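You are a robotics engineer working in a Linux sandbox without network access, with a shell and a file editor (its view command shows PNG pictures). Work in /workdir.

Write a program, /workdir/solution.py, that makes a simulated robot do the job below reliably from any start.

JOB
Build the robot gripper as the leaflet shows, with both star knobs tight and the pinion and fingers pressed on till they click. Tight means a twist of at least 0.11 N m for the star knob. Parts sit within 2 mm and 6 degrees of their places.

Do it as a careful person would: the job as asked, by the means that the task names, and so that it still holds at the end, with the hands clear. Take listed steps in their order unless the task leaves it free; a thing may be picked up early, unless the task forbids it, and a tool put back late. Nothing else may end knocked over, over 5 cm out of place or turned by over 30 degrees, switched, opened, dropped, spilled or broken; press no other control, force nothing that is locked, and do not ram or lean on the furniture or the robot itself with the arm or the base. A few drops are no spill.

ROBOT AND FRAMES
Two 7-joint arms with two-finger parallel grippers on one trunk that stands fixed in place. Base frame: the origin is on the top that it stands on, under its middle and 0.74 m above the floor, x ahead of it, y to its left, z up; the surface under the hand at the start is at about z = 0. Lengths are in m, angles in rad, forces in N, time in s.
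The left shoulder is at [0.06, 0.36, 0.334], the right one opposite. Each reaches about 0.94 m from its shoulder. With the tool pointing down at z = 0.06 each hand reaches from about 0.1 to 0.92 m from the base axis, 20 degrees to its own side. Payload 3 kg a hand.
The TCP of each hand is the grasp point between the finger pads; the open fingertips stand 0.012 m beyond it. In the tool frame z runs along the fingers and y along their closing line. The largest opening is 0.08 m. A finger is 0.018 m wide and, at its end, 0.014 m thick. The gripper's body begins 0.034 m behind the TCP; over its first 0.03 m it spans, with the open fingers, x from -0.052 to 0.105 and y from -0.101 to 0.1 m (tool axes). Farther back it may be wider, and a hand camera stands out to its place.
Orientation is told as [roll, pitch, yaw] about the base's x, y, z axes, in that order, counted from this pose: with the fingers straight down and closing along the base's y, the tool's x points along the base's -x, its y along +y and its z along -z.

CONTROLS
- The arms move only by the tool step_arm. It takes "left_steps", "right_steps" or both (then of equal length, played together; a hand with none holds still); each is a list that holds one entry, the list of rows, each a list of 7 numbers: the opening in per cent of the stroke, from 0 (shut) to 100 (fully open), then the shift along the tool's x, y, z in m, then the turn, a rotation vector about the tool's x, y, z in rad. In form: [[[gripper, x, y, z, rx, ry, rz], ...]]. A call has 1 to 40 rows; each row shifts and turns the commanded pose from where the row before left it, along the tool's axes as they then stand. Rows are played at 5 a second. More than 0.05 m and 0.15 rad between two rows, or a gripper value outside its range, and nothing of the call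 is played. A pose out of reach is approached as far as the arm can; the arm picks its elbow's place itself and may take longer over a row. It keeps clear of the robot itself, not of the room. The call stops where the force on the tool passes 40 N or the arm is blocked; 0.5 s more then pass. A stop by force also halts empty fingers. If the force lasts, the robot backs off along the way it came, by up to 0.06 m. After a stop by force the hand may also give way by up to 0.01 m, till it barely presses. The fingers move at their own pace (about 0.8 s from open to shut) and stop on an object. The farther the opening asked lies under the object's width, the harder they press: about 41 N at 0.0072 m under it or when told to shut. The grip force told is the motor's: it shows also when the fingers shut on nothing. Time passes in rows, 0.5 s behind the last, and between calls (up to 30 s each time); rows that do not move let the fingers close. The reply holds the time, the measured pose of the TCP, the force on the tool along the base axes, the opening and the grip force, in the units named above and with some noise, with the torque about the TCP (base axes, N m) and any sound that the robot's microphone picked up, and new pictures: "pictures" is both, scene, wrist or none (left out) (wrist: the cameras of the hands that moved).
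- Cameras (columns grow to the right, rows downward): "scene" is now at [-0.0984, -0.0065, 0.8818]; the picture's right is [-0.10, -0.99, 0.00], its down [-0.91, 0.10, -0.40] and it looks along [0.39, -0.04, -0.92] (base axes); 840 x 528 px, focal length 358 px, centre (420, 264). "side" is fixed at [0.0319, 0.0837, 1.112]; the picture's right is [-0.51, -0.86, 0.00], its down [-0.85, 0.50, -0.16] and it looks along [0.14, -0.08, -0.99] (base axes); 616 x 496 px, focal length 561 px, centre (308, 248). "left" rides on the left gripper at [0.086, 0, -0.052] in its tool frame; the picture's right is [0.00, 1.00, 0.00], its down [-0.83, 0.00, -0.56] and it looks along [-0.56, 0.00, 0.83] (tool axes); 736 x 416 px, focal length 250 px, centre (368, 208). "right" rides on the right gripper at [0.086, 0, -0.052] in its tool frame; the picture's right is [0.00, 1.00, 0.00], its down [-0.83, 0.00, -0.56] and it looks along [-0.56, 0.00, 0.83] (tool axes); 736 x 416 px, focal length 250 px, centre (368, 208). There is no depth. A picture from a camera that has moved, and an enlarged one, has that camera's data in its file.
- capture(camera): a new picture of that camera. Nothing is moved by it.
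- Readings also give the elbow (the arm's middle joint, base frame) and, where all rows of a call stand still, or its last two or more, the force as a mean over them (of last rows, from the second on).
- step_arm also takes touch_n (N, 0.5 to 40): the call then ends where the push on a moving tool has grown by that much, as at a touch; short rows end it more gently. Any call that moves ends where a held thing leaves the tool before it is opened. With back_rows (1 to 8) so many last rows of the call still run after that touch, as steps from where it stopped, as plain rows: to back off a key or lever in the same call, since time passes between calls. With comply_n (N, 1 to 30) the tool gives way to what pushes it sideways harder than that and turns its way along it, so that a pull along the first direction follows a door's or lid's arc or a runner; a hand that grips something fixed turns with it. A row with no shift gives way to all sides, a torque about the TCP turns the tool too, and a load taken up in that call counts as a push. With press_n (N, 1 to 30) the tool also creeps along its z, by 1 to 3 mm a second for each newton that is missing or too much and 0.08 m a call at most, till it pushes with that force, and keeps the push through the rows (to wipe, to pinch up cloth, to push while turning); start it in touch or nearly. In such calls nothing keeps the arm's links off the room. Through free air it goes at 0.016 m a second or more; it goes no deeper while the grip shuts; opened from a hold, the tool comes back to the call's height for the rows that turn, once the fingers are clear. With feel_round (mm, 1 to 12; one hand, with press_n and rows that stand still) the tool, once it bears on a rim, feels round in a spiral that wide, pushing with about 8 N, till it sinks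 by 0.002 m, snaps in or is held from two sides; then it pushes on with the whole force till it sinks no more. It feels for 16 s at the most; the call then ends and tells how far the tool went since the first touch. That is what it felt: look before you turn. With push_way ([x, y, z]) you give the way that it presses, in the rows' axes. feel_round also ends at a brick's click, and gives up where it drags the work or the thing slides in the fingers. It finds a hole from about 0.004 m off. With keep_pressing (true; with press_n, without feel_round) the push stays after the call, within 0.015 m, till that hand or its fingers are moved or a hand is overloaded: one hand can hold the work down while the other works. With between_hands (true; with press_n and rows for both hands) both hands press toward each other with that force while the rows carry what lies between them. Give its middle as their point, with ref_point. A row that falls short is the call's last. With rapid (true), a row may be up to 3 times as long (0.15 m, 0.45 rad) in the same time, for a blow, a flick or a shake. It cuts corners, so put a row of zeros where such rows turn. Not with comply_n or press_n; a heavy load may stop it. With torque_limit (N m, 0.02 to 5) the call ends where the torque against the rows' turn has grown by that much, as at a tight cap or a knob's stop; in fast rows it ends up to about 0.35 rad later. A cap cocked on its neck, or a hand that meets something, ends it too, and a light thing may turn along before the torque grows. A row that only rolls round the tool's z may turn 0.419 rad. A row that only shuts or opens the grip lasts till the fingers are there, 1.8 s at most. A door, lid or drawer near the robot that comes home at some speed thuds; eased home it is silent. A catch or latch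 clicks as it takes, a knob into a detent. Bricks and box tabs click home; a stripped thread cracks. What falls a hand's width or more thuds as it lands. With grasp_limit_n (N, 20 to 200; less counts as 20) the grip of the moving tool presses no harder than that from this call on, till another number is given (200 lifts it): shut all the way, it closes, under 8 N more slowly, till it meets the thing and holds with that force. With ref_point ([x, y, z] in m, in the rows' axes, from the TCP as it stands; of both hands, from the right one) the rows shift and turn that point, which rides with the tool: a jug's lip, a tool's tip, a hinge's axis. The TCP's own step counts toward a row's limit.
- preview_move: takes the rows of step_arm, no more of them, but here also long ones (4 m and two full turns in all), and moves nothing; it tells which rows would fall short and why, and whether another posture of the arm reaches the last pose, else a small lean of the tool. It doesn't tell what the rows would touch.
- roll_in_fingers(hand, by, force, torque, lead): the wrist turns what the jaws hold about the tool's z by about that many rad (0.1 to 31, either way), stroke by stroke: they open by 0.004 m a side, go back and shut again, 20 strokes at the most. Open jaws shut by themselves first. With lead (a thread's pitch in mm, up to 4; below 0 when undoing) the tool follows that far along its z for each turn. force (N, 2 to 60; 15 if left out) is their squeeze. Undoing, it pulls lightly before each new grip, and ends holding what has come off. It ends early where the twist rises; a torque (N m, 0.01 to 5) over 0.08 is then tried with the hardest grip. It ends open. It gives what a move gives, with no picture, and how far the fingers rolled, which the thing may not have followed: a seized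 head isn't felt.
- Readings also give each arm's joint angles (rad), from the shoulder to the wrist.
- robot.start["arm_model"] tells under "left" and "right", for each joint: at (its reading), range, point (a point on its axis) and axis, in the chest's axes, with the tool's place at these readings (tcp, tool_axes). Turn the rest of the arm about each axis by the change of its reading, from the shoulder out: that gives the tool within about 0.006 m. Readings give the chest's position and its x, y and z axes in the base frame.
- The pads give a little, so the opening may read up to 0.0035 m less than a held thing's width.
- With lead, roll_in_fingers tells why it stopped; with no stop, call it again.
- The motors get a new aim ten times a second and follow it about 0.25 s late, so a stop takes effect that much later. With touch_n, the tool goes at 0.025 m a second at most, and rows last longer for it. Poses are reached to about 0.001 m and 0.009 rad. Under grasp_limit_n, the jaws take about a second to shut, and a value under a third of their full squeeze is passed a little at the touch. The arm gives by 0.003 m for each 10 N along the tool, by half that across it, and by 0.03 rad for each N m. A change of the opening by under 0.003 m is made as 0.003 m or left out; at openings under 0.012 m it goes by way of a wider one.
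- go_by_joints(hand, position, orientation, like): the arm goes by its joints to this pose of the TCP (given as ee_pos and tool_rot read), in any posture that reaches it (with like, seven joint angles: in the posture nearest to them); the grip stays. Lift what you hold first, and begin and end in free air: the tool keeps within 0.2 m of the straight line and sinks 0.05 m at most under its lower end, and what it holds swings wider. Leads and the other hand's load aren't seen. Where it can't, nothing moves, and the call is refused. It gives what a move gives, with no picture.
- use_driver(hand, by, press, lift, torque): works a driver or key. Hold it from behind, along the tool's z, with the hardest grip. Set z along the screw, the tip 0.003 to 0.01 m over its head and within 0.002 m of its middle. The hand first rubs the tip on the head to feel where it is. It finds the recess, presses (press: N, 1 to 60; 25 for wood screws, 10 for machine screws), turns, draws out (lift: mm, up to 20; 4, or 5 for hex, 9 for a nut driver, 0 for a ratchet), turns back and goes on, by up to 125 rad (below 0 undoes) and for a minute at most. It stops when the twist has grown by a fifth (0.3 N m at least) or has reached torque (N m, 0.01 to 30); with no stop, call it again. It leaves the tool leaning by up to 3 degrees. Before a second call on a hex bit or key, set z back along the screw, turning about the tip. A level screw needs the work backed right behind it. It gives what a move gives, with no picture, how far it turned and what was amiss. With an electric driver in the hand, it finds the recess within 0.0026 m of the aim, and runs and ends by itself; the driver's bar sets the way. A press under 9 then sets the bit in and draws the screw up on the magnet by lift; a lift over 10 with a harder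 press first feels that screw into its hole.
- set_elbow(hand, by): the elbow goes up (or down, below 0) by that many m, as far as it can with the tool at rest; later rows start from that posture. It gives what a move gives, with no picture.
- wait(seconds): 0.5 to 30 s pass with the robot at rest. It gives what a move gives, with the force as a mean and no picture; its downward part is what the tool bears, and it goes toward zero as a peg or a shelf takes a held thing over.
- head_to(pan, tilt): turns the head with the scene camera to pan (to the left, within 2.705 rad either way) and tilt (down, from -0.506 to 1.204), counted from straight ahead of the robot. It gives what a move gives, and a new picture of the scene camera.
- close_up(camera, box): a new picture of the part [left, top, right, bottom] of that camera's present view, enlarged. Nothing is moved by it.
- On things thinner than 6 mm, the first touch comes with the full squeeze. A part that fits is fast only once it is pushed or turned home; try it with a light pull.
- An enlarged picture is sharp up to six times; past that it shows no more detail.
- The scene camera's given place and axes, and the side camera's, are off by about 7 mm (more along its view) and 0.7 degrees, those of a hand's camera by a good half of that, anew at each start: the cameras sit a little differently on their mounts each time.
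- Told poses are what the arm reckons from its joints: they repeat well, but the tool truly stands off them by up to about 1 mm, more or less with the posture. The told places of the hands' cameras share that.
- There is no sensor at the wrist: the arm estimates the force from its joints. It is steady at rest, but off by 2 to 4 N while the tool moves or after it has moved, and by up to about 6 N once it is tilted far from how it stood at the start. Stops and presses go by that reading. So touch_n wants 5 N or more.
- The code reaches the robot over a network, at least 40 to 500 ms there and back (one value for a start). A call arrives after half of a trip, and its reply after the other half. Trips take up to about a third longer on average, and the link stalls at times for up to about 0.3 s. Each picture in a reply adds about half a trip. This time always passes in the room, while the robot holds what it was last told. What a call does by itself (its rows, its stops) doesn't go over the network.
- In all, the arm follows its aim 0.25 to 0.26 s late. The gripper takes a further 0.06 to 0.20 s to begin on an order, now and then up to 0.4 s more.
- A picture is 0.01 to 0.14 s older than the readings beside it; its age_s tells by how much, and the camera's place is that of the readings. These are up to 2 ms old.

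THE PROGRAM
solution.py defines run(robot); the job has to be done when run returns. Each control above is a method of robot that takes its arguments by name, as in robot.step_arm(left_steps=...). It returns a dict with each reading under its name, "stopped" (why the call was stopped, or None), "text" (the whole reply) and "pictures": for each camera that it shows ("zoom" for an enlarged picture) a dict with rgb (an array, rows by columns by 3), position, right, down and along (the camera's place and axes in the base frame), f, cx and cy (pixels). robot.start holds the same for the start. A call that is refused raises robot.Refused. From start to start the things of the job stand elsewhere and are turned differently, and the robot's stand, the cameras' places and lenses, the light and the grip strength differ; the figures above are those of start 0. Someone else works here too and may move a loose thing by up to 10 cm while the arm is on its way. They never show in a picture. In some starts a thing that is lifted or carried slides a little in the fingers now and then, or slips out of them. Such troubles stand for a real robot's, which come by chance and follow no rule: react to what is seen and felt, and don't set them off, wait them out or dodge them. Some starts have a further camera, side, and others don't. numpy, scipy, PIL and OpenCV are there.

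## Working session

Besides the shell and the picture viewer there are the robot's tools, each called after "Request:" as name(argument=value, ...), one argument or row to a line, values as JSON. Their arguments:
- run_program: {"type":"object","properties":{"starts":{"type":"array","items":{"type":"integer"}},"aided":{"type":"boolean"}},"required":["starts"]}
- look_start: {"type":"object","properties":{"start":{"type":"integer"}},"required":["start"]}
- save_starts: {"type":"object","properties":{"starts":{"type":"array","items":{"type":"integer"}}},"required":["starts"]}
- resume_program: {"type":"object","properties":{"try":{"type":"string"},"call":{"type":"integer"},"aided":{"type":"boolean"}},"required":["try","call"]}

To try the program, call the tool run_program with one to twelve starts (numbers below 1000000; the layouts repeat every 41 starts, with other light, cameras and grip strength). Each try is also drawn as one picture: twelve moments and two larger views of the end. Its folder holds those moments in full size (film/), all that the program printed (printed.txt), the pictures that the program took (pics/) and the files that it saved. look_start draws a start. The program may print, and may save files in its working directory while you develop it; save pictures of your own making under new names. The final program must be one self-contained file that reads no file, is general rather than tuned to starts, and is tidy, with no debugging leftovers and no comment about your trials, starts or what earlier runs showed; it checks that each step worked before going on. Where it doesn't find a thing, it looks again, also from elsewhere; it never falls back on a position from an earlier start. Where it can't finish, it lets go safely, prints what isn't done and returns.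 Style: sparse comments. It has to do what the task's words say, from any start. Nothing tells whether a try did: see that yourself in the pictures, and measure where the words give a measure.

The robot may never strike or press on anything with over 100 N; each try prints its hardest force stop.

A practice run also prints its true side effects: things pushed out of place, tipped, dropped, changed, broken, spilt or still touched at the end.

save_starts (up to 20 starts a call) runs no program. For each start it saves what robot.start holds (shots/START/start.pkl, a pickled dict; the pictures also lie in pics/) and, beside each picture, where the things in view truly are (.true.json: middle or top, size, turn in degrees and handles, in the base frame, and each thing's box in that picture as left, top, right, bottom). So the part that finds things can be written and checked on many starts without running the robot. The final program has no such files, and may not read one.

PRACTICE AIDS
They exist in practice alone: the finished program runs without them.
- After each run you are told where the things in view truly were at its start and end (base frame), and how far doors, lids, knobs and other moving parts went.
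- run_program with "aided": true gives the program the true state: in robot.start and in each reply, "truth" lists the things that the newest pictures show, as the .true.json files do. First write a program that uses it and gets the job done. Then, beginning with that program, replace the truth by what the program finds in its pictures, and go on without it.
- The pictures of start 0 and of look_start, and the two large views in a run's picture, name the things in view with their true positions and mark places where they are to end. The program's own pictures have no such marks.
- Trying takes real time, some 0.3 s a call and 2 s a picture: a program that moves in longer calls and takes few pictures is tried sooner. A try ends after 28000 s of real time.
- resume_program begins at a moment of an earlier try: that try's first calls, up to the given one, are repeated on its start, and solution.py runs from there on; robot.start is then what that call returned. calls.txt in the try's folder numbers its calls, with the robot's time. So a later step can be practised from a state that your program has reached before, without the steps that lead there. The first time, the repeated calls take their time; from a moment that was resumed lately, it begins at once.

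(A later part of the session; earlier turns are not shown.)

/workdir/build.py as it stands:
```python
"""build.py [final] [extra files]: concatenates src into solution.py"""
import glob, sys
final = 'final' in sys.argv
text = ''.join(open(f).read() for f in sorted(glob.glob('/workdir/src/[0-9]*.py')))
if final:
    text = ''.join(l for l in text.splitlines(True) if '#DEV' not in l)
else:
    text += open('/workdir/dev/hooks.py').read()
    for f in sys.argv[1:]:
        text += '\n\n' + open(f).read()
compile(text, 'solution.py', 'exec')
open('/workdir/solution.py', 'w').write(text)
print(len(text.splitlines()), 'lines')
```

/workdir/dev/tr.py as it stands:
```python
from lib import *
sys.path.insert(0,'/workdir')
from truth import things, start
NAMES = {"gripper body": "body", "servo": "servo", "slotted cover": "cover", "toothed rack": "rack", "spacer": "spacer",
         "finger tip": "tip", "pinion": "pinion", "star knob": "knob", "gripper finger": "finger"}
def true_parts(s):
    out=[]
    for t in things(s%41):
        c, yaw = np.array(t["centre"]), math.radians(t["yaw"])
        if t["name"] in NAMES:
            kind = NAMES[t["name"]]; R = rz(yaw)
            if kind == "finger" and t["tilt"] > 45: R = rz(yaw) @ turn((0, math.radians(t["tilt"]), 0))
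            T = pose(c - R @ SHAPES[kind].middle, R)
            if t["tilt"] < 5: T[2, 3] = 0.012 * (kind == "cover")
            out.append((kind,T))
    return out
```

```bash
cd /workdir && cat src/70_handling.py src/75_plan.py
```

```text
# ---------------------------------------------------------------- taking parts up and setting them down

RISE = 0.07
HOME = np.array([0.33, 0.0, 0.0])
Grip = namedtuple("Grip", "T width cost put rest", defaults=(0.0, np.eye(4), np.eye(4)))
Pick = namedtuple("Pick", "cost arm thing T grip back q")

# The point, closing line and width for turning a part over or moving it aside.
PINCHES = {"body": [((x, 0, 35), Y, 56) for x in (0, 25, -25)],
           "servo": [((0, 0, 24), Y, 20), ((0, 0, 27), X, 54)],
           "pinion": [((0, 0, 4), rz(PI / 16) @ Y, 26.2)],
           "rack": [((0, 0, 9), X, 72), ((30, 0, 31), X, 9), ((30, 0, 31), Y, 7), ((0, 1.6, 9), Y, 13.4), ((-28, 1.6, 9), Y, 13.4)],
           "spacer": [((0, 0, 13.5), Y, 12)],
           "cover": [((x, 0, 10), Y, 56) for x in (0, 25, -25, 50, -50)],
           "knob": [((0, 0, 8.6), X, 21), ((0, 0, 8.6), Y, 18.4)],
           "finger": [((0, 0, 42), Y, 14), ((0, 0, 42), X, 8), ((0, 19, 8), Z, 16), ((0, 9.2, 8), Y, 34.5)],
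           "tip": [((0, 0, 14), X, 14.7), ((0, 0, 14), Y, 20.6)]}
LEANS = list(itertools.product((0, 15, -15, 25, -25, 35, -35, 45, -45, 55, -55, 65, -65), (0, 7, -7, 14, -14), [0]))
FLIPS = list(itertools.product(range(-55, 56, 4), [0], (0, 6, 12)))


def pad_height(T, width):
    """How high the jaws' lowest corner is over the table."""
    return T[2, 3] + 12.3 * MM * T[2, 2] - 9.3 * MM * abs(T[2, 0]) - (width / 2 + 0.02) * abs(T[2, 1])


def regrips(kind, T):
    """Grips by which a part that lies as in T can be set down the same way up, or more upright."""
    shape, up, found = SHAPES[kind], T[2, :3], []
    bulk = [box(at(), *b) for b in BULK[kind]]
    for (point, axis, width), rest in itertools.product(PINCHES[kind], RESTS[kind][kind == "cover":]):
        goal = rest[2, :3]
        plain = up @ goal > 0.98
        if max(abs(axis @ up), abs(axis @ goal)) > 0.3 or not (plain or goal[2] > up[2] + 0.5) or up @ goal < -0.5:
            continue
        rest = pose(-put(rest, shape.middle) * [1, 1, 0]) @ rest
        for (tilt, roll, short), y in itertools.product(np.radians(LEANS if plain else FLIPS), (axis, -axis)):
            z = -turn(y * tilt) @ unit(up - y * (y @ up))
            G = pose(np.array(point) * MM, turn(np.cross(y, up) * roll) @ np.c_[np.cross(y, z), y, z])
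            leaning = grounded(shape, rest @ pose(R=turn(y * short * np.sign(np.cross(up, goal) @ y))))
            for S in (T, leaning):
                G[:3, 3] += unit(S[2, :3] - y * (y @ S[2, :3])) * max(1.5 * MM - pad_height(S @ G, width * MM), 0)
            palms = carried(np.array([T @ G, leaning @ G, G]), PALM_BALLS)
            room = (palms[:2, :, 2] - PALM_BALLS[:, 3]).min()
            # Each pad has to meet the part well inside its own edges.
            pads = put(G, [(0, s * (width / 2 - 1) * MM, z * MM) for s in (1, -1) for z in (0, 5, 10)])
            if (room > 2 * MM and (clearance(bulk, palms[2, :, :3]) > PALM_BALLS[:, 3] + MM).all()
                    and clearance(bulk, pads).reshape(2, 3).min(1).max() < 3 * MM):
                cost = abs(tilt) * plain + 15 * abs(roll) + 6 * short + max(1 - room / 0.01, 0)
                found.append(Grip(G, width * MM, cost + abs(point[0]) / 100 + abs(axis @ X) * 0.3, leaning, rest))
    return found


class Handler(Scout):
    def picks(self, thing, T, choices, enough=8):
        """Some ways to take the thing from the pose T by these (cost, arm, grip), the best first."""
        spins, spaces, options, found = SPINS.get(thing.kind, 1) if abs(T[2, 2]) > 0.98 else 1, {}, [], []
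        T = lifted(T, max(-put(T, thing.shape.corners)[:, 2].min(), 0))
        for (cost, arm, grip), spin in itertools.product(choices, range(spins)):
            S = T @ at(yaw=2 * PI * spin / spins)
            G = lifted(S @ grip.T, max(MM - pad_height(S @ grip.T, grip.width), 0))
            spaces.setdefault((arm, grip.width), []).append((cost + grip.cost, S, G, grip))
        for (arm, width), group in spaces.items():
            space = self.space(arm, width + 12 * MM, [thing])
            rooms = space.tool_room([G for _, _, G, _ in group])
            options += [(cost + tightness(room), arm, space, *rest) for room, (cost, *rest) in zip(rooms, group) if room > MM]
        for _, arm, space, S, G, grip in sorted(options, key=lambda o: o[0])[:40 * enough]:
            if sum(pick.arm is arm for pick in found) < enough:
                for cost, back, q in itertools.islice(self.ways_out(arm, space, thing, S, G), 1):
                    cost += min(c for c, a, g in choices if a is arm and g is grip) + grip.cost + self.effort(arm, q)
                    found.append(Pick(cost, arm, thing, S, grip._replace(T=inv(S) @ G), back, q))
        return sorted(found, key=lambda p: p.cost)

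    def ways_out(self, arm, space, thing, T, G):
        """Yields (cost, way, posture) for straight ways up from a grip, from whose end the thing is in view."""
        if not len(postures(arm.hand, G)):
            return
        load = filling(thing.boxes(T))
        for slant in (0, 0.6, -0.6, 1.05, -1.05):
            back = turn(G[:3, 1] * slant) @ UP * (RISE + 0.025 * abs(slant))
            x, y, z = put(inv(pose(back) @ G @ CAMERA), put(T, thing.shape.middle))
            if abs(x) < z and abs(y) < 0.65 * z and space.gap(carried(pose(back), load)) > 0:
                lane = space.lane(G, back)
                if lane:
                    yield lane[0] + abs(slant), back, lane[1]

    def crowding(self, thing, places):
        """What it costs to have the thing at these (x, y, heading), among the other things."""
        long = thing.kind in ("body", "cover")
        ways = np.c_[np.cos(places[:, 2]), np.sin(places[:, 2]), 0 * places[:, 2]]
        spine = (places * [1, 1, 0] + UP * 0.01)[:, None] + ways[:, None] * np.linspace(-0.05, 0.05, 5)[:, None] * long
        cost = np.zeros(len(places))
        for other in self.everything([thing]):
            gap = clearance(other.boxes(), spine).min(1) - (0.032 if long else thing.shape.radius)
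            reach = 0.11 if other.kind in ("body", "finger", "leaflet", "carton") else 0.06
            cost += np.where(gap > 0.012, 2 * np.maximum(1 - gap / reach, 0) ** 2, np.inf)
        return cost

    def free_places(self, thing):
        """(cost, frame) for some free places on the table."""
        places = np.array(list(itertools.product(np.arange(0.2, 0.47, 0.02), np.arange(-0.4, 0.41, 0.02),
                                                 np.arange(12) * PI / 6)))
        away = np.linalg.norm(places[:, :2] - HOME[:2], axis=1)
        if thing.kind == "body":
            cost = 60 * away ** 2 + 0.6 * np.cos(places[:, 2]) ** 2
        else:
            cost = 4 * away ** 2 + np.linalg.norm(places[:, :2] - thing.middle[:2], axis=1)
        cost += self.crowding(thing, places)
        found = []
        while len(found) < 72 and cost.min() < np.inf:
            x, y, yaw = places[cost.argmin()]
            found.append((cost.min(), pose((x, y, 0), rz(yaw))))
            cost[(np.abs(places - (x, y, yaw)) < (0.07, 0.07, 0.1)).all(1)] = np.inf
        return found

    def berths(self, arm, thing, grip, places):
        """(cost, frame, posture) for those places at which a thing in that grip can be set down."""
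        space = self.space(arm, grip.width + 12 * MM, [thing])
        lanes = [(cost, F, space.lane(self.landing(F, grip, grip.T), UP * RISE)) for cost, F in places]
        return [(cost + lane[0], F, lane[1]) for cost, F, lane in lanes if lane]

    @staticmethod
    def landing(frame, grip, G):
        T = frame @ grip.put @ G
        return lifted(T, max(MM - pad_height(T, grip.width), 0))

    def plan_shift(self, thing, prospect):
        """The best (pick, frame, posture) to move a thing to a pose whose prospect is not None."""
        grips, places, options, plans, prospects = regrips(thing.kind, thing.T), self.free_places(thing), [], [], {}
        for arm, rises in itertools.product(self.arms, (True, False)):
            choices = [(0, arm, grip) for grip in grips if (grip.rest[2, 2] > thing.T[2, 2] + 0.3) == rises]
            for pick in self.picks(thing, thing.T, choices)[:4 if rises else 2]:
                options += [(pick.cost + cost + 0.12 * dist(pick.q, q) + 3 * (1 - pick.grip.rest[2, 2]), pick, F, q)
                            for cost, F, q in self.berths(arm, thing, pick.grip, places)]
        for cost, pick, F, q in sorted(options, key=lambda o: o[0]):
            key = (F @ pick.grip.rest).tobytes()
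            if key not in prospects:
                prospects[key] = prospect(F @ pick.grip.rest)
            if prospects[key] is not None:
                plans.append((cost + prospects[key], pick, F, q))
            if len(plans) > 4 or len(prospects) > 40:
                break
        note("  shift", thing.kind, len(grips), len(options), len(prospects), [round(p[0], 1) for p in plans])  #DEV
        return min(plans, key=lambda p: p[0])[1:] if plans else None

    def shift(self, thing, prospect):
        """Turns or moves a thing, and tells whether it found a way to try."""
        plan = self.plan_shift(thing, prospect)
        if plan and self.take(plan[0]):
            self.put_down(plan[0].arm, plan[0].grip, *plan[1:])
        return bool(plan)

    def take(self, pick):
        """Goes over a thing and takes it, unless a close look shows that the pick doesn't suit it."""
        arm, thing = pick.arm, pick.thing
        self.calibrate(arm)
        arm.jaws(pick.grip.width + 12 * MM)
        self.engage(arm, pick.q)
        steep = self.identify(arm, thing)
        self.glance(arm)
        for again in self.picks(thing, thing.T, [(0, arm, pick.grip)], 16) if thing.T[2, :3] @ pick.T[2, :3] > 0.98 else ():
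            way = offset(arm.T, pose(again.back) @ again.T @ again.grip.T)
            if dist(way[:3]) < 0.04 and dist(way[3:]) < 0.6 and apart(arm.hand, again.q, arm.q) < 0.2:
                thing.T = again.T
                self.grasp(again, steep)
                return True
        return False

    def grasp(self, pick, steep):
        arm, thing, grip = pick.arm, pick.thing, pick.grip
        goal = thing.T @ grip.T
        top = pose(0.85 * pick.back) @ goal
        arm.play(arm.line(arm.aim, top, 0.02) + arm.line(top, goal, 0.005), touch_n=12)
        if dist(arm.T[:3, 3], goal[:3, 3]) > 3 * MM:
            raise Trouble(f"something is in the way next to the {thing.kind}")
        low = arm.look(thing.points(), 0.004)
        thing.T, _ = triangulate(steep, low, thing.shape, thing.T, thing.spin)
        snap("low_" + thing.kind, low, [(thing.shape, thing.T)])  #DEV
        aside = ((thing.T @ grip.T)[:3, 3] - arm.T[:3, 3]) * [1, 1, 0]
        if dist(aside) > 1.5 * MM:
            arm.glide(pose(aside) @ arm.aim, 0.005)
        if not arm.shut(grip.width):
            raise Trouble(f"the jaws didn't get hold of the {thing.kind}")
        view = arm.look(thing.points(), 0.004)
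        T, quality = slide(view, thing.shape, thing.T, 0.0025, thing.spin, sink=0)
        snap("shut_" + thing.kind, view, [(thing.shape, T)])  #DEV
        note("  shut", thing.kind, arm.width, round(quality, 2), mm(offset(thing.T, T)), "hold", mm(offset(inv(grip.T), inv(view.tool) @ T)))  #DEV
        if thing.kind == "cover" and T[2, 3] > 6 * MM:
            self.clutter.append(Clutter(lifted(T, -T[2, 3]), (0.072, 0.072, 0.012)))
        self.things.remove(thing)
        arm.load, arm.hold, arm.grip = thing, inv(view.tool) @ (T if quality > 0.15 else thing.T), grip
        arm.glide(pose(pick.back) @ arm.aim)

    def has_slid(self, arm):
        """Whether a picture shows the held part elsewhere in the jaws than it was."""
        shape = merged([(arm.load.shape, arm.hold)])
        view = arm.look(arm.load.points(arm.T @ arm.hold), 0.006)
        view.screens.pop()
        _, still = refine([view], shape, view.tool, np.full(6, 1e-6))
        T, moved = locate(view, shape, view.tool, (0.003, 0, 0.006, 0, 0.12, 0), (0.003, 0.0005, 0.006, 0.003, 0.12, 0.01))
        before, after = (view.project(put(S, shape.P)) for S in (view.tool, T))
        slip = np.linalg.norm(after - before, axis=1).mean() / view.scale(put(T, shape.middle))
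        snap("held_" + arm.load.kind, view, [(shape, T)])  #DEV
        note("  held", arm.load.kind, round(still, 2), round(moved, 2), mm(slip), mm(offset(view.tool, T)), "w", arm.width)  #DEV
        return moved > still + 0.05 and slip > 0.6 * MM

    def let_go(self, arm, spare):
        width, arm.load, arm.aim = arm.grip.width, None, arm.T
        arm.jaws(width + spare)

    def put_down(self, arm, grip, frame, q):
        thing = arm.load
        self.engage(arm, q)
        goal = self.landing(frame, grip, inv(arm.hold))
        top, near = lifted(goal, RISE - 0.01), lifted(goal, 8 * MM)
        if not arm.play(arm.line(arm.aim, top, 0.02) + arm.line(top, near, 0.005), touch_n=10)["stopped"]:
            arm.glide(lifted(goal, -2 * MM), 0.001, touch_n=6)
        note("  put", thing.kind, mm(offset(goal, arm.T)), "height", mm(arm.T[2, 3] - goal[2, 3]), arm.read("contact_force"))  #DEV
        if arm.T[2, 3] - goal[2, 3] > 0.012:
            self.clutter.append(Clutter(frame, (0.04, 0.04, 0.03)))
            raise Trouble(f"something is in the way under the {thing.kind}")
        thing.T = frame @ grip.rest
        self.things.append(thing)
        self.let_go(arm, 12 * MM)
        arm.rise(RISE)

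    def put_aside(self, arm):
        """Sets what an arm holds on a free place."""
        arm.load.T = arm.T @ arm.hold
        berths = self.berths(arm, arm.load, arm.grip, self.free_places(arm.load))
        if not berths:
            raise Trouble(f"there is no free place for the {arm.load.kind}")
        _, frame, q = min(berths, key=lambda b: b[0] + self.effort(arm, b[2]))
        self.put_down(arm, arm.grip, frame, q)


# ---------------------------------------------------------------- the leaflet's steps and the ways to do them

def from_above(x, y, z, width, yaws=(0,)):
    return [Grip(at(x, y, z, yaw) @ pose(R=DOWN), width * MM) for yaw in yaws]


# Each part's seat in the body's frame, and the step whose part carries it.
Step = namedtuple("Step", "kind seat parent", defaults=(0,))
STEPS = [Step("body", at()), Step("servo", at(-10, 0, 4)), Step("pinion", at(0, 0, 38)),
         Step("rack", at(0, -19, 30)), Step("rack", at(0, 19, 30, PI)),
         Step("spacer", at(64, 0, 30)), Step("spacer", at(-64, 0, 30)), Step("cover", at(0, 0, 48)),
         Step("knob", at(64, 0, 53)), Step("knob", at(-64, 0, 53)),
         Step("finger", at(30, 0, 54, PI), 3), Step("finger", at(-30, 0, 54), 4),
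         Step("tip", at(30, 0, 86, PI), 10), Step("tip", at(-30, 0, 86), 11)]

# Heights over the seat in mm: where the part meets the work, how far the hand lowers it, and below which it is in.
Fit = namedtuple("Fit", "grips meets lowest inside touch")
FITS = {"servo": Fit(from_above(0, 0, 38, 20, (0, PI)), 27, 8.5, 11, 12),
        "pinion": Fit(from_above(0, 0, 13, 26.2, [PI / 16]), 8, -1, 4.5, 8),
        "rack": Fit(from_above(30, 0, 30.5, 7, (0, PI)), 16, -0.5, 2.5, 12),
        "spacer": Fit(from_above(0, 0, 20, 12), 30, 0.5, 3, 12),
        "cover": Fit(from_above(0, 0, 10, 56), 18, 0, 2.5, 12),
        "knob": Fit(from_above(0, 0, 17, 18.4), 7, 2, 6.5, 5),
        "finger": Fit(from_above(0, 0, 28.6, 14, (0, PI)), 12, -1, 8, 10),
        "tip": Fit(from_above(0, 0, 22, 20.6) + from_above(0, 0, 22, 14.7, [PI / 2]), 24, -1, 19, 12)}

# Where the shut fingertips press a part home.
THUMBS = {"servo": from_above(-8, 0, 45.4, 0, (0, PI)), "pinion": from_above(0, 0, 20.3, 0),
          "finger": from_above(0, 20, 28.3, 0, (PI / 2, -PI / 2)), "tip": from_above(0, 0, 40.3, 0, (0, PI / 2))}

Way = namedtuple("Way", "cost arm grip seat q")


class Planner(Handler):
    def used_by(self, n):
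        """The things that are off the table by step n."""
        return [t for t in self.things if t.kind in {s.kind for s in STEPS[:n]} - {STEPS[n].kind}]

    def way_in(self, n, T, arm, grip):
        """The best way for a hand with that grip down to a seat of a body at T, or None."""
        kind, spins, found = STEPS[n].kind, SPINS.get(STEPS[n].kind, 1), []
        space = self.space(arm, grip.width + 8 * MM, self.used_by(n))
        for spin in range(0, spins, math.ceil(spins / 8)):
            seat = STEPS[n].seat @ at(yaw=2 * PI * spin / spins)
            lane = space.lane(T @ seat @ grip.T, UP * (FITS[kind].meets + 50) * MM)
            stroke = FULL_STROKE
            if lane and kind == "knob":
                stroke = space.free_roll(nearest(arm.hand, T @ seat @ grip.T, lane[1])[0])[1]
            if lane and stroke > 2:
                found.append(Way(lane[0] + 0.4 * (FULL_STROKE - stroke) + self.effort(arm, lane[1]), arm, grip, seat, lane[1]))
        return min(found, key=lambda way: way.cost, default=None)

    def ways_in(self, n, T, grips):
        return [way for way in (self.way_in(n, T, arm, grip) for arm in self.arms for grip in grips) if way]

    def site_cost(self, T):
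        """How awkward the worst of the remaining steps is with the body at T; None if one can't be done."""
        worst = 0.0
        for n in range(len(self.body.members), len(STEPS)):
            costs = [way.cost for way in self.ways_in(n, T, FITS[STEPS[n].kind].grips)]
            if not costs:
                return None
            worst = max(worst, min(costs))
        return worst

    def move_body(self):
        if len(self.body.members) > 10 or not self.shift(self.body, self.site_cost):
            raise Trouble("there is no way to bring the body to a better place")

    def prospect(self, thing, choices, T):
        """The cost of going on with a thing once it lies at T, or None."""
        if T[2, 2] < 0.98:
            choices = [(2, arm, grip) for grip in regrips(thing.kind, T) if grip.rest[2, 2] > T[2, 2] + 0.3
                       for arm in self.arms]
        return min((pick.cost for pick in self.picks(thing, T, choices, 2)), default=None)

    def make_room(self, thing):
        """Looks closer at a thing that no hand gets to, or else moves a neighbour away."""
        for arm in self.hover(thing.middle, 0.12, 1) if thing.source else ():
            self.calibrate(arm) if not arm.calibrated else self.identify(arm, thing)
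            return self.glance(arm)
        gaps = {t: clearance(t.boxes(), thing.middle) for t in self.things if t not in (thing, self.body)}
        for other in sorted((t for t in gaps if gaps[t] < 0.13), key=gaps.get):
            if self.shift(other, lambda T: 0.0 if dist(T[:3, 3], thing.middle) > 0.15 else None):
                return
        if clearance(self.body.boxes(), thing.middle) > 0.13:
            raise Trouble(f"no hand gets to the {thing.kind}")
        self.move_body()

    def fetch(self, n):
        """Takes a part for step n in a grip that suits its seat, and gives the arm that has it."""
        kind = STEPS[n].kind
        for _ in range(10):
            choices = [way[:3] for way in self.ways_in(n, self.body.T, FITS[kind].grips)]
            things = [t for t in self.loose(kind) if t.merit > 0.45] or self.loose(kind)
            picks = [pick for t in things if t.upright for pick in self.picks(t, t.T, choices)]
            if not choices:
                self.move_body()
            elif not things:
                self.search(kind)
            elif picks:
                pick = min(picks, key=lambda p: p.cost)
                if self.take(pick):
                    return pick.arm
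            elif not any(self.shift(t, partial(self.prospect, t, choices)) for t in things):
                self.make_room(max(things, key=lambda t: t.source is not None))
        raise Trouble(f"no way was found to take a {kind}")
```

```bash
cd /workdir && cat src/60_rig.py src/65_scout.py && cat dev/hooks.py
```

```text
# ---------------------------------------------------------------- the table and the two arms

PARKED = {hand: np.array([0.7 * s, -0.45, 0, -2.35, 0, 1.4, -0.8 * s]) for hand, s in zip(HANDS, (1, -1))}
MAST = ([box(at(yaw=k * PI / 4), -49, 49, -20, 20, 0, 60) for k in range(4)]
        + [box(at(), -34, 34, -34, 34, 60, 84), box(at(), -110, 75, -25, 25, 84, 107),
           box(pose((0, 0, 0.104), turn((0, -0.11, 0))), -40, 16, -22, 22, 0, 900), box(at(), -200, -20, -70, 70, 780, 1000)])
FENCES = [box(at(), 735, 1200, -1500, 1500, 0, 1200), box(at(), -600, 800, 790, 1200, 0, 1200)]


class Thing:
    """A part of the kit. Its source is the wide picture that showed it, till it has been seen from close by."""

    def __init__(self, kind, T, merit=1.0, source=None):
        self.kind, self.shape, self.T, self.merit, self.source = kind, SHAPES[kind], T, merit, source
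        self.members = [(kind, np.eye(4))]

    def boxes(self, T=None):
        T = self.T if T is None else T
        return [box(T @ seat, *b) for kind, seat in self.members for b in BULK[kind]]

    def points(self, T=None):
        corners = list(itertools.product(*zip(self.shape.low, self.shape.high)))
        return put(self.T if T is None else T, corners)

    @property
    def middle(self):
        return put(self.T, self.shape.middle)

    @property
    def upright(self):
        return self.T[2, 2] > 0.98

    @property
    def spin(self):
        """How far to look for its heading."""
        return 0 if self.kind == "spacer" and self.upright else 0.06

    def set_member(self, n, kind, seat):
        self.members[n:n + 1] = [(kind, seat)]
        self.shape = merged([(SHAPES[k], S) for k, S in self.members])

    def drop_member(self):
        self.members.pop()
        self.set_member(0, *self.members[0])


class Clutter:
    kind = "clutter"

    def __init__(self, T, size, source=None):
        self.T, self.size, self.source = T, np.array(size), source

    def boxes(self):
        return [(lifted(self.T, self.size[2] / 2), self.size / 2)]


class Rig:
    def __init__(self, robot):
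        self.link = Link(robot)
        self.arms = [Arm(self.link, hand) for hand in HANDS]
        self.things, self.bulky, self.clutter = [], [], []

    def other(self, arm):
        return self.arms[arm is self.arms[0]]

    def everything(self, skip=()):
        return [t for t in self.things + self.bulky + self.clutter if t not in skip]

    def space(self, arm, opening, skip=(), beside=None, load=np.zeros((0, 4))):
        """The room for an arm with that opening and load, beside the other arm's balls (parked, if not given)."""
        other = self.other(arm).hand
        beside = arm_balls(other, PARKED[other], hand_balls(0.08)) if beside is None else beside
        balls = np.vstack(beside + [carried(pose(FOOT[other]), BASE_BALLS)]) + [0, 0, 0, 8 * MM]
        boxes = MAST + FENCES + [b for t in self.everything(skip) for b in t.boxes()]
        return Space(arm.hand, np.vstack([hand_balls(min(opening, 0.08)), load]), boxes, balls)

    def travel(self, arm, q):
        other = self.other(arm)
        load = filling(arm.load.boxes(arm.hold) if arm.load else [])
        route = self.space(arm, arm.width, (), arm_balls(other.hand, other.q, hand_balls(other.width)), load).route(arm.q, q)
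        if route is None:
            raise Trouble(f"the {arm.hand} arm finds no free way")
        for via in route:
            pieces = math.ceil((np.abs(via - arm.q) / [1.0, 1.0, 1.2, 1.2, 1.6, 1.6, 6]).max())
            for step in np.linspace(arm.q, via, pieces + 1)[1:]:
                if arm.swing(step)["stopped"]:
                    raise Trouble(f"the {arm.hand} arm was stopped on its way")
                if apart(arm.hand, arm.q, step) > 0.08:
                    raise Trouble(f"the {arm.hand} arm took another posture")

    def park(self, arm):
        if dist(arm.q, PARKED[arm.hand]) > 0.2:
            self.travel(arm, PARKED[arm.hand])

    def engage(self, arm, q):
        self.park(self.other(arm))
        self.travel(arm, q)

    def effort(self, arm, q):
        """The cost of bringing an arm to that posture."""
        other = self.other(arm)
        return 0.12 * dist(arm.q, q) + 0.3 * (dist(other.q, PARKED[other.hand]) > 0.2)

    def viewpoints(self, arm, P, height, yaws=np.arange(12) * PI / 6):
        """(cost, posture, heading) for upright poses of the hand from which its camera sees P."""
        space, found = self.space(arm, arm.width), []
        for yaw in yaws:
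            T = pose(P + UP * height, rz(yaw) @ DOWN) @ pose((0.35 * height - 0.07, 0, 0))
            stance = space.tool_room(T) > 0.02 and space.stance([T])
            if stance:
                found.append((*stance, yaw))
        return found


# ---------------------------------------------------------------- looking for things

CELLS = np.array(list(itertools.product(np.arange(-0.04, 0.66, 0.02), np.arange(-0.9, 0.62, 0.02), [0.01])))
SURE = 0.33


def overlap(a, b, margin):
    """Whether the middle of one of two things lies in the other, as seen from above."""
    return any(clearance(s.boxes(), t.boxes()[0][0][:3, 3] * [1, 1, 0] + np.linspace(0, 0.02, 5)[:, None] * UP).min() < margin
               for s, t in ((a, b), (b, a)))


class Scout(Rig):
    def __init__(self, robot):
        super().__init__(robot)
        self.tone, self.decoys, self.body = None, [], None

    def head_view(self, pan=0.0):
        return View(self.link.call("head_to", pan=pan, tilt=1.2)["pictures"]["scene"])

    def survey(self):
        """Clears the view, then finds the kit and all that stands around it."""
        self.things, self.bulky, self.clutter = [], [], [Clutter(at(600), (0.44, 2.4, 0.29))]
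        for arm in self.arms:
            arm.glide(pose((-0.04, 0, max(0.36 - arm.T[2, 3], 0))) @ arm.T)
        for arm in self.arms:
            self.park(arm)
        views = {"scene": self.head_view(), **{arm.hand: arm.wide() for arm in self.arms}}
        self.tone, self.clutter = table_tone(views["scene"]), []
        masks = {view: colours(view, self.tone) for view in views.values()}
        seen = [(score, thing, view) for view in masks for score, thing in bulky_things(view, masks[view])]
        for score, thing, view in sorted(seen, key=lambda s: -s[0]):
            if all(dist(thing.T[:2, 3], t.T[:2, 3]) > (0.4 if t.kind == thing.kind else 0.15) for t in self.bulky):
                thing.refit(view, masks[view])
                self.bulky.append(thing)
                note("bulky", thing.kind, view.tool is None, round(score, 2), thing.T[:2, 3], round(math.degrees(heading(thing.T))))  #DEV
        cells = CELLS
        for camera, view in views.items():
            cells = self.scan(camera, view, cells, SHAPES)
        for view in masks:
            self.map_clutter(view, masks[view])

    def map_clutter(self, view, masks):
        known = self.everything()
        for patch, P in islands(view, ~masks["wood"], masks["wood"], 100 * MM ** 2, 0.02, 0.6):
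            outline = view.ground(cv2.findNonZero(patch)[:, 0], 0.008)[:, :2]
            middle, size, angle = cv2.minAreaRect(outline.astype(np.float32))
            steep = dist(P[:2], view.eye[:2]) < 1.2 * view.eye[2]
            if steep and max(size) < 0.17 and min(size) > 0.008 and masks["odd"][patch > 0].mean() > 0.3:
                thing = Clutter(pose((*middle, 0), rz(math.radians(angle))), (*size, min(0.8 * min(size), 0.06)), view)
                if not any(overlap(thing, t, 0.005 if t.source is view else 0.02) for t in known):
                    self.clutter.append(thing)

    def scan(self, camera, view, cells, kinds):
        """Looks closely at those cells of the table that a wide picture shows, and gives back the others."""
        masks = colours(view, self.tone)
        px = float(view.scale(view.ground(view.size / 2)))
        table = masks["wood"].astype(np.uint8)
        for patch, _ in islands(view, ~masks["wood"], masks["wood"], 0, 0.02, 0.5):
            table |= cv2.dilate(patch, disc(2))
        self.record(view, view, [k for k in kinds if SHAPES[k].radius * px > 22])
        uv = view.project(cells)
        facing = unit(view.eye - cells)
        todo = view.shows(uv, 6) & (sample(table, uv) > 0) & (facing[:, 2] > 0.62) & (facing @ view.T[:3, 2] < -0.3)
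        done = np.zeros(len(cells), bool)
        size = np.round(view.size * np.clip(0.75 * MM * px, 1 / 6, 0.6)).astype(int)
        corners = np.array(list(itertools.product(*(np.linspace(0, n, 25).astype(int) for n in view.size - size))))
        rim = np.minimum(0.025 * px, size / 8)
        inside = (np.abs(uv - (corners + size / 2)[:, None]) < size / 2 - rim).all(2)
        while (inside @ (todo & ~done).astype(int)).max() > min(25, len(cells) // 20):
            best = (inside @ (todo & ~done).astype(int)).argmax()
            picture = self.link.zoom(camera, corners[best], size)
            picture = dict(picture, position=view.told[:3, 3])
            self.record(View(picture, offset(view.told, view.T), view.tool, view.screens), view, kinds)
            done |= inside[best] & todo
        return cells[~done]

    def record(self, view, source, kinds):
        masks = colours(view, self.tone)
        if self.body in self.things:
            view.screens = view.screens + [(self.body.shape, self.body.T)]
        for kind in kinds:
            rivals = self.loose(kind)
            shape = self.body.shape if kind == "body" and self.body and len(self.body.members) > 1 else None
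            for merit, T in spot(view, masks, kind, shape):
                if kind in ("pinion", "knob") and T[2, 2] < -0.98:
                    T = T @ pose(R=turn((PI, 0, 0)))
                T = grounded(SHAPES[kind], T, RESTS[kind][0][2, 3])
                thing = Thing(kind, T, merit - 0.15 * (kind == "spacer" and T[2, 2] < 0.9), source)
                twins = [t for t in rivals if dist(t.middle, thing.middle) < 0.02 + thing.shape.radius / 2][:1]
                rivals = [t for t in rivals if t not in twins]
                twins += [t for t in self.things if t.kind != kind and overlap(thing, t, 0.004)]
                refuted = any(k == kind and dist(P, thing.middle) < 0.02 for k, P in self.decoys)
                refuted |= any(clearance(t.boxes(), np.linspace(thing.middle, view.eye, 60)).min() == 0 for t in self.bulky)
                beaten = any(t.merit + 0.15 * (t.kind == kind and t.source is not source) > thing.merit for t in twins)
                if thing.merit > SURE and not refuted and not beaten:
                    note("  seen", kind, round(thing.merit, 2), thing.middle, "up", T[2, :3], round(math.degrees(heading(T))))  #DEV
                    self.things = [t for t in self.things if t not in twins] + [thing]
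                    self.clutter = [c for c in self.clutter if not (c.source and overlap(c, thing, 0.005))]

    def loose(self, kind):
        return [t for t in self.things if t.kind == kind]

    def hover(self, P, height, count):
        """Yields an arm each time that its camera is over P, seeing it from another side."""
        options = [(c + self.effort(a, q) + 2 * (not a.calibrated), a, q, yaw)
                   for a in self.arms for c, q, yaw in self.viewpoints(a, P, height)]
        for _ in range(count):
            if options:
                _, arm, q, yaw = min(options, key=lambda o: o[0])
                options = [o for o in options if abs(wrap(o[3] - yaw)) > 1.8]
                self.engage(arm, q)
                if not arm.load:
                    arm.jaws(0.08)
                yield arm

    def lookouts(self, near):
        """Yields (camera, wide picture, cells to scan) from one place after another, beginning near that place."""
        def around(P):
            return CELLS[np.linalg.norm(CELLS - P, axis=1) < 0.2]

        for arm in self.hover(near, 0.24, 2) if near is not None else ():
            yield arm.hand, arm.wide(), around(near)
        for arm in self.arms:
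            self.park(arm)
        for pan in (0.9, -0.9) if near is None else ():
            yield "scene", self.head_view(pan), around(np.zeros(3))
        yield "scene", self.head_view(), CELLS
        for arm in self.arms:
            yield arm.hand, arm.wide(), CELLS
        places = [(0.12, 0.12), (0.12, -0.12), (0.4, 0.2), (0.4, -0.2), (0.3, -0.6), (0.3, 0.5), (0.1, -0.65)]
        for P in [t.middle * [1, 1, 0] for t in [self.body] if t] + [np.array([*p, 0]) for p in places]:
            for arm in self.hover(P, 0.24, 2):
                yield arm.hand, arm.wide(), around(P)

    def search(self, kind, near=None):
        """Looks about until it sees a part of that kind that it didn't know of."""
        before = len(self.loose(kind))
        say("search", kind, near)  #DEV
        for camera, view, cells in self.lookouts(near):
            self.scan(camera, view, cells, [kind])
            if len(self.loose(kind)) > before:
                return
        raise Trouble(f"no {kind} is to be seen")

    def identify(self, arm, thing):
        """Measures a thing from close by, and gives the picture."""
        view = arm.look(thing.points(), 0.028 if thing.source else 0.012)
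        masks = colours(view, self.tone)
        fits = []
        doubtful = arm.calibrated and thing.upright and thing.kind in ("body", "servo") and (thing.source or len(thing.members) == 1)
        for yaw in (0, PI) if doubtful else (0,):
            T, quality = slide(view, thing.shape, thing.T @ at(yaw=yaw), 0.012 if thing.source else 0.006, thing.spin)
            fits.append((quality * (1.1 if thing.upright else 1), T))
        if max(f[0] for f in fits) < 0.33 or thing is not self.body:
            fits += spot(view, masks, thing.kind, thing.shape if len(thing.members) > 1 else None)
        others = [t.middle for t in self.loose(thing.kind) if t is not thing]
        merit, T = max((f for f in fits if all(dist(put(f[1], thing.shape.middle), P) > 0.015 for P in others)),
                       key=lambda f: f[0], default=(0, T))
        snap("see_" + thing.kind, view, [(thing.shape, T)])  #DEV
        note("identify", thing.kind, arm.hand, [round(f[0], 2) for f in fits], mm(put(T, thing.shape.middle) - thing.middle), "up", T[2, :3], "z", mm(T[2, 3]))  #DEV
        if merit < (0.2 if thing is self.body else 0.27):
            self.things.remove(thing)
            if thing.merit < 0.5:
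                self.decoys.append((thing.kind, thing.middle))
            raise Lost(f"the {thing.kind} isn't where it was", thing.kind, thing.middle * [1, 1, 0] if thing.merit > 0.5 else None)
        self.correct(thing.source, (put(T, thing.shape.middle) - thing.middle) * [1, 1, 0])
        thing.T, thing.merit, thing.source = T, 1.0, None
        self.clutter = [c for c in self.clutter if not (c.source and overlap(c, thing, 0.005))]
        return view

    def correct(self, source, error):
        """What one picture showed is off by about the same amount all over."""
        if source and dist(error) < source.slack:
            source.slack = 0.012
            for thing in self.everything():
                if thing.source is source:
                    thing.T = pose(error) @ thing.T

    def glance(self, arm, clutter=False):
        """Measures the leaflet or carton next to a hand anew and, if asked, maps what else lies there."""
        near = [t for t in self.bulky if clearance(t.boxes(), arm.T[:3, 3] - UP * 0.02) < 0.14]
        if arm.calibrated and (near or clutter):
            view = arm.wide()
            masks = colours(view, self.tone)
            for thing in near:
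                thing.refit(view, masks)
            if clutter:
                self.map_clutter(view, masks)

    def calibrate(self, arm):
        """Finds how the hand's camera sits, from four views of the body."""
        if arm.calibrated:
            return
        body, views = self.body, []
        arm.jaws(0.08)
        sets = list(itertools.combinations(self.viewpoints(arm, body.middle, 0.11), 4))
        if not sets:
            raise Trouble(f"the {arm.hand} hand can't get over the body")
        best = min(sets, key=lambda s: sum(o[0] for o in s) + 2 * abs(sum(np.exp(1j * o[2]) for o in s)))
        for _, q, _ in sorted(best, key=lambda o: o[1][6], reverse=bool(arm.q[6] > 0)):
            self.engage(arm, q)
            views.append(arm.look(body.points(), 0.012) if views else self.identify(arm, body))
        result = hand_eye(views, body.shape, lifted(body.T, -body.T[2, 3]))
        if result is None:
            raise Trouble("the views of the body don't agree")
        (arm.mount, body.T), arm.calibrated = result, True
        self.identify(arm, body)


import os, pickle, time as _time, json as _json
np.set_printoptions(precision=3, suppress=True, linewidth=200)
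_LOG = open("log.txt", "w") if not os.path.exists("/workdir/dev/OFFLINE_" + str(os.getpid())) else None
_S = {"calls": 0, "t": 0.0, "pic": 0, "cap": 1000, "truth": []}


def note(*a):
    line = " ".join(str(x) for x in a)
    if _LOG:
        _LOG.write(f"[{_S['calls']} t{_S['t']:.0f}] {line}\n"); _LOG.flush()


def say(*a):
    note(*a); print(f"[{_S['calls']}]", *a)


def trace(control, arguments, reply):
    _S["calls"] += 1
    if _S["calls"] > _S["cap"]: raise SystemError("too many calls")
    _S["t"] = reply.get("time", _S["t"])
    if reply.get("truth"): _S["truth"] = reply["truth"]
    if control not in ("close_up", "capture"):
        extra = [l for l in reply["text"].splitlines() if not l.startswith(("left_", "right_", "time", "chest", "head pan", "left joints", "right joints"))]
        extra = " | ".join(extra)
        if extra.strip(): note("      >", control, {k: v for k, v in arguments.items() if not k.endswith("steps") and k not in ("like", "position", "orientation")}, extra[:500])


def snap(name, view, items):
    im = view.rgb[..., ::-1].copy()
    for k, (shape, T) in enumerate(items):
        idx, uv, n, w = view.edges(shape, T, margin=0)
        for p in uv[::2]:
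            cv2.circle(im, (int(round(p[0] * 16)), int(round(p[1] * 16))), 12, [(0, 255, 0), (255, 0, 255), (255, 255, 0), (0, 255, 255)][k % 4], -1, cv2.LINE_AA, 4)
    if view.tool is not None: im = im[::-1, ::-1]
    cv2.imwrite(f"s{_S['calls']:04d}_{name}.jpg", im, [cv2.IMWRITE_JPEG_QUALITY, 90])
    pickle.dump(dict(told=view.told, T=view.T, f=view.f, c=view.c, tool=view.tool, poses=[T for _, T in items]), open(f"s{_S['calls']:04d}_{name}.pkl", "wb"))
VERBOSE = False


def mm(x): return np.round(np.asarray(x) * 1000, 1)


def dump(job, name, left=None):
    state = dict(left=left, tone=job.tone, decoys=job.decoys, clicks=job.link.clicks - job.clicks,
                 things=[(t.kind, t.T, t.merit, t.source is not None, t.members, t is job.body) for t in job.things],
                 bulky=[(t.kind, t.T) for t in job.bulky], clutter=[(t.T, t.size) for t in job.clutter],
                 arms=[dict(mount=a.mount, calibrated=a.calibrated, opening=a.opening, gaps=a.gaps[-30:], aim=a.aim) for a in job.arms],
                 q=[a.q for a in job.arms], loads=[a.load and (a.load.kind, a.hold, tuple(a.grip)) for a in job.arms],
                 now={k: v for k, v in job.link.now.items() if k not in ("pictures", "truth")})
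    pickle.dump(state, open(f"c{_S['calls']:04d}_{name.split()[-1]}.state", "wb"))


def restore(job, state):
    class Source: slack = 0.012
    job.tone, job.decoys, job.things = state["tone"], state["decoys"], []
    for kind, T, merit, source, members, is_body in state["things"]:
        t = Thing(kind, T, merit, Source() if source else None); t.members = members; t.set_member(0, *members[0])
        job.things.append(t)
        if is_body: job.body = t
    job.bulky = [Bulky(k, (*T[:2, 3], heading(T))) for k, T in state["bulky"]]
    job.clutter = [Clutter(T, size) for T, size in state["clutter"]]
    for a, d in zip(job.arms, state["arms"]): vars(a).update(d)


STATE = None
def resumed(job, tasks):
    if not STATE: return tasks
    restore(job, STATE)
    return tasks[-STATE["left"]:]
def checkpoint(job, name, left): note("##", name); dump(job, name, left)
def tell(r):
    return " | ".join(l for l in r["text"].splitlines() if not l.startswith(("left_", "right_", "time", "chest", "head pan", "left joints", "right joints")))[:600]
```

```bash
cd /workdir && cat dev/mock.py && python build.py
```

```text
"""Kinematic mock: vision returns the belief, the arms follow by IK. usage: mock.py [-v] layouts..."""
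import sys, time, os
os.environ["OMP_NUM_THREADS"] = os.environ["OPENBLAS_NUM_THREADS"] = "1"
sys.path.insert(0, '/workdir/dev')
import lib
from tr import true_parts, things, start, NAMES
g = vars(lib)
globals().update({k: v for k, v in g.items() if not k.startswith('__')})
V = '-v' in sys.argv
EV = []
def ev(*a):
    line = " ".join(map(str, a))
    if line not in EV[-3:]: EV.append(line)
    if V: print(*a)
g['note'] = (lambda *a: print("   ", *a) if not str(a[0]).startswith(("   rows", "   swing")) else None) if V else (lambda *a: None)
g['say'] = ev
g['_S'] = {"truth": []}
g['dump'] = lambda *a: None
g['resumed'] = lambda job, tasks: tasks
g['checkpoint'] = lambda job, name, left: ev("##", name) if V else None
g['print'] = ev


class Fake:
    class Refused(Exception): pass
    def __init__(self, s):
        st = start(s); self.pictures = st["pictures"]
        self.q = {h: SIGN[h] * np.array(st[h + "_joint angles"]) + ZERO[h] for h in HANDS}
        self.w = {h: 0.08 for h in HANDS}; self.expect = 0; self.t = 0; self.n = 0; self.short = 0
        self.aim = {h: chain(h, self.q[h])[7] for h in HANDS}
        self.start = dict(self.reply(), pictures=self.pictures)
    def reply(self, text="", stopped=None):
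        self.n += 1
        if self.n > 1500: raise SystemError("too many calls")
        r = dict(text=text, stopped=stopped, time=self.t)
        for h in HANDS:
            T = chain(h, self.q[h])[7]
            r.update({h + "_ee_pos": T[:3, 3], h + "_tool_rot": Rotation.from_matrix(T[:3, :3] @ DOWN).as_euler("xyz"), h + "_grip_width": self.w[h],
                      h + "_joint angles": (self.q[h] - ZERO[h]) * SIGN[h], h + "_contact_force": np.zeros(3)})
        return r
    def ik(self, h, T):
        q = self.q[h]
        f = postures(h, T, q7=np.clip(q[6] + np.linspace(-0.5, 0.5, 101), -2.85, 2.85), margin=0.0)
        if not len(f): return None
        b = f[np.linalg.norm(f - q, axis=1).argmin()]
        return b if dist(b, q) < 0.7 or apart(h, b, q) < 0.06 else None
    def step_arm(self, left_steps=None, right_steps=None, **o):
        h = "left" if left_steps else "right"; rows = (left_steps or right_steps)[0]
        assert 1 <= len(rows) <= 40
        for r in rows:
            assert 0 <= r[0] <= 100 and dist(r[1:4]) <= 0.05 and dist(r[4:]) <= (0.419 if dist(r[1:6]) < 1e-9 else 0.15), r
            self.aim[h] = nudge(self.aim[h], np.array(r[1:]))
            q = self.ik(h, self.aim[h]) if dist(r[1:]) > 1e-9 else self.q[h]
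            if q is None: self.short += 1; V and ev("  SHORT", h, np.round(self.aim[h][:3, 3], 3), np.round(self.q[h], 2))
            else: self.q[h] = q
            self.w[h] = r[0] * 0.0008 if r[0] > 0 else self.w[h] if self.w[h] <= self.expect + 1e-6 or self.held.get(h) else self.expect
            self.held[h] = r[0] == 0
            self.t += max(0.2, dist(r[1:4]) / 0.025 * ("touch_n" in o))
        self.t += 0.8
        return self.reply("heard: snap" if "press_n" in o else "")
    held = {}
    def go_by_joints(self, hand, position, orientation, like):
        q = SIGN[hand] * np.array(like) + ZERO[hand]
        self.t += 1.5 + np.abs(q - self.q[hand]).max() * 1.0
        self.q[hand] = q; self.aim[hand] = chain(hand, q)[7]
        return self.reply()
    def roll_in_fingers(self, hand, by, **o):
        self.t += 20 if by < 10 else 130; self.w[hand] = 0.029; self.held[hand] = False
        return self.reply("rose to the torque" if by > 10 else "")


class Blind:
    def __init__(self, tool): self.screens, self.tool = [], tool
def look(self, *a, **k): self.link.robot.t += 0.5; self.link.robot.n += 1; return Blind(self.T)
Arm.look = look
_shut = Arm.shut
def shut(self, width): self.link.robot.expect = width; return _shut(self, width)
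Arm.shut = shut
g['triangulate'] = lambda steep, low, shape, T, spin: (T, 1.0)
g['slide'] = lambda view, shape, T, *a, **k: (T, 1.0)
g['hand_eye'] = lambda views, shape, T: (np.zeros(6), T)
Job.glance = lambda *a, **k: None
Job.has_slid = lambda *a: False
def measure(self, view, n, ranges):
    kind, S = self.body.members[n]
    return (lifted(S, -0.8 * MM) if kind == "knob" else S), 1.0
Job.measure = measure
def follow(self, arm, n, turns=(0,)):
    if len(turns) > 1: self.body.T = self.body.T @ STEPS[n].seat @ at(yaw=-0.02) @ inv(STEPS[n].seat)
    return arm.look()
Job.follow = follow
def identify(self, arm, thing):
    thing.source, thing.merit = None, 1.0
    return arm.look()
Job.identify = identify
def search(self, kind, near=None): raise SystemError("search " + kind)
Job.search = search
def survey(self):
    self.things, self.bulky, self.clutter = [], [], [Clutter(at(600), (0.44, 2.4, 0.29))]
    for arm in self.arms: arm.glide(pose((-0.04, 0, max(0.36 - arm.T[2, 3], 0))) @ arm.T)
    for arm in self.arms: self.park(arm)
    self.clutter = []
    populate(self, LAYOUT)
def populate(self, s):
    for kind, T in true_parts(s):
        self.things.append(Thing(kind, grounded(SHAPES[kind], T, RESTS[kind][0][2, 3]), 0.6, object()))
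    for t in things(s):
        c, yaw = np.array(t["centre"]), math.radians(t["yaw"])
        if t["name"] == "leaflet":
            a = wrap(yaw + PI / 2, PI); self.bulky.append(Bulky("leaflet", (*(c[:2] - 0.0965 * np.array([math.cos(a), math.sin(a)])), a)))
        elif "carton of" in t["name"]: self.bulky.append(Bulky("carton", (*c[:2], wrap(yaw, PI / 2))))
        elif t["name"] not in NAMES and t["foot_top_z"][1] > 0:
            self.clutter.append(Clutter(pose((*c[:2], 0), rz(yaw)), (*t["size"][:2], t["foot_top_z"][1])))
    ev("missing", [k for k, n in (("body",1),("servo",1),("pinion",1),("rack",2),("spacer",2),("cover",1),("knob",2),("finger",2),("tip",2)) if len(self.loose(k)) < n]) if len(self.things) < 14 else None
Job.survey = survey
_shift = Job.shift
def shift(self, thing, prospect):
    before = thing.T; t0 = time.process_time()
    r = _shift(self, thing, prospect)
    ev("shift", thing.kind, r, "up" if thing.T[2, 2] > before[2, 2] + 0.3 else "", np.round(thing.T[:2, 3], 2), f"{time.process_time() - t0:.0f}s")
    return r
Job.shift = shift

if __name__ == "__main__":
    for LAYOUT in [int(a) for a in sys.argv[1:] if a.isdigit()]:
        EV.clear(); Fake.held = {}; robot = Fake(LAYOUT); t0 = time.process_time()
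        try: lib.run(robot)
        except SystemError as e: ev("ABORT", e)
        print(f"L{LAYOUT} calls {robot.n} t {robot.t:.0f} short {robot.short} cpu {time.process_time() - t0:.0f} |", " | ".join(e[:150] for e in EV[:30]) if not V else "", flush=True)
2208 lines
```

```bash
cd /workdir && timeout 200 python dev/mock.py -v 8 2>&1 | grep -n -E "##|SHORT|TROUBLE" | head -40 | cut -c1-200
```

```text
1:## finding the kit
3:## fitting a servo
6:## fitting a pinion
10:## fitting a rack
13:## fitting a rack
16:## fitting a spacer
19:## fitting a spacer
22:## fitting a cover
25:## fitting a knob
28:## tightening a knob
29:## fitting a knob
32:## tightening a knob
33:  SHORT right [0.222 0.036 0.088] [ 2.56  0.64 -1.22 -2.54  1.11  2.46  2.85]
34:  SHORT right [0.222 0.036 0.084] [ 2.56  0.64 -1.22 -2.54  1.11  2.46  2.85]
35:  SHORT right [0.222 0.036 0.08 ] [ 2.56  0.64 -1.22 -2.54  1.11  2.46  2.85]
36:  SHORT right [0.222 0.036 0.077] [ 2.56  0.64 -1.22 -2.54  1.11  2.46  2.85]
37:  SHORT right [0.222 0.036 0.073] [ 2.56  0.64 -1.22 -2.54  1.11  2.46  2.85]
38:  SHORT right [0.222 0.036 0.071] [ 2.56  0.64 -1.22 -2.54  1.11  2.46  2.85]
39:  SHORT right [0.222 0.036 0.071] [ 2.56  0.64 -1.22 -2.54  1.11  2.46  2.85]
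40:  SHORT right [0.222 0.036 0.068] [ 2.56  0.64 -1.22 -2.54  1.11  2.46  2.85]
41:  SHORT right [0.222 0.036 0.064] [ 2.56  0.64 -1.22 -2.54  1.11  2.46  2.85]
42:  SHORT right [0.222 0.036 0.06 ] [ 2.56  0.64 -1.22 -2.54  1.11  2.46  2.85]
43:  SHORT right [0.222 0.036 0.056] [ 2.56  0.64 -1.22 -2.54  1.11  2.46  2.85]
44:  SHORT right [0.222 0.036 0.054] [ 2.56  0.64 -1.22 -2.54  1.11  2.46  2.85]
45:  SHORT right [0.222 0.036 0.054] [ 2.56  0.64 -1.22 -2.54  1.11  2.46  2.85]
46:  SHORT right [0.222 0.036 0.051] [ 2.56  0.64 -1.22 -2.54  1.11  2.46  2.85]
47:  SHORT right [0.222 0.036 0.047] [ 2.56  0.64 -1.22 -2.54  1.11  2.46  2.85]
48:  SHORT right [0.222 0.036 0.043] [ 2.56  0.64 -1.22 -2.54  1.11  2.46  2.85]
49:  SHORT right [0.222 0.036 0.039] [ 2.56  0.64 -1.22 -2.54  1.11  2.46  2.85]
50:  SHORT right [0.222 0.036 0.037] [ 2.56  0.64 -1.22 -2.54  1.11  2.46  2.85]
51:  SHORT right [0.222 0.036 0.037] [ 2.56  0.64 -1.22 -2.54  1.11  2.46  2.85]
52:  SHORT right [0.222 0.036 0.034] [ 2.56  0.64 -1.22 -2.54  1.11  2.46  2.85]
53:  SHORT right [0.222 0.036 0.03 ] [ 2.56  0.64 -1.22 -2.54  1.11  2.46  2.85]
54:  SHORT right [0.222 0.036 0.026] [ 2.56  0.64 -1.22 -2.54  1.11  2.46  2.85]
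55:  SHORT right [0.222 0.036 0.022] [ 2.56  0.64 -1.22 -2.54  1.11  2.46  2.85]
56:  SHORT right [0.222 0.036 0.02 ] [ 2.56  0.64 -1.22 -2.54  1.11  2.46  2.85]
57:  SHORT right [0.222 0.036 0.02 ] [ 2.56  0.64 -1.22 -2.54  1.11  2.46  2.85]
58:  SHORT right [0.222 0.036 0.017] [ 2.56  0.64 -1.22 -2.54  1.11  2.46  2.85]
59:  SHORT right [0.222 0.036 0.013] [ 2.56  0.64 -1.22 -2.54  1.11  2.46  2.85]
60:  SHORT right [0.222 0.036 0.009] [ 2.56  0.64 -1.22 -2.54  1.11  2.46  2.85]
```

```bash
cd /workdir && ls runs | tail -30 | tr '\n' ' '; grep -h "q7" runs/02[0-1]*/log.txt runs/01[5-9]*/log.txt 2>/dev/null | head -12 | cut -c1-260
```

```text
004_start0 005_start0 006_start0 007_start0 008_start9 009_start0 010_start0 011_start25 012_start25 013_start25 014_start66 014_start9 015_start125 015_start130 015_start149 016_start2 016_start26 016_start6 017_start66 019_start66 020_start0 021_start0 022_start9 023_start25 023_start5 023_start9 [3 t0]   body 0.37 [2.  1.5 0.3 0.  0.  9.7] tcp [ 3.7  2.1 16.5] q7 3.84
[8 t379] turned 0.0183 [ 1.3 -1.6 -2.2] [0.19 0.19 0.07] [ 3.9  0.7 15.5] q7 -0.71 stopped in row 6 (left hand): the torque grew by the amount asked; the commanded pose is now the measured one
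[9 t379]   body 0.39 [2.5 0.9 0.1 0.  0.  0. ] tcp [ 3.9  0.7 15.5] q7 -0.71
[13 t385]   body 0.39 [2.4 0.9 0.1 0.  0.  0.3] tcp [ 3.9  0.7 15.5] q7 -0.71
[15 t388]   body 0.39 [2.3 0.7 0.3 0.  0.  1. ] tcp [ 3.3  0.6 85.4] q7 -0.75
[3 t0]   body 0.37 [2.  1.6 0.3 0.  0.  9.6] tcp [ 3.7  2.1 16.5] q7 2.27 [(0.062, -85.0, [])]
[8 t376] turned 0.0187 [-3.5  1.7 20.8] [0.11 0.15 0.05] [ 3.5 -0.5 14.8] q7 -1.05 
[9 t377] turned 0.0187 [-4.2  0.1 21.5] [0.09 0.14 0.11] [ 3.2 -0.4 14.5] q7 -0.61 
[10 t379] turned 0.0187 [-2.3  1.7 20.9] [0.15 0.26 0.16] [ 3.1 -0.4 14.2] q7 -0.17 
[11 t381] turned 0.0187 [-2.6  1.9 22.8] [0.13 0.06 0.08] [ 3.2 -0.5 14.1] q7 0.26 
[12 t382] turned 0.0187 [-2.9  1.9 23.1] [ 0.13 -0.21  0.15] [ 3.5 -0.7 14. ] q7 0.71 
[13 t384] turned 0.0187 [-3.8  2.3 23.5] [-0.36 -0.06  0.02] [ 3.5 -0.9 14.5] q7 1.17 
```

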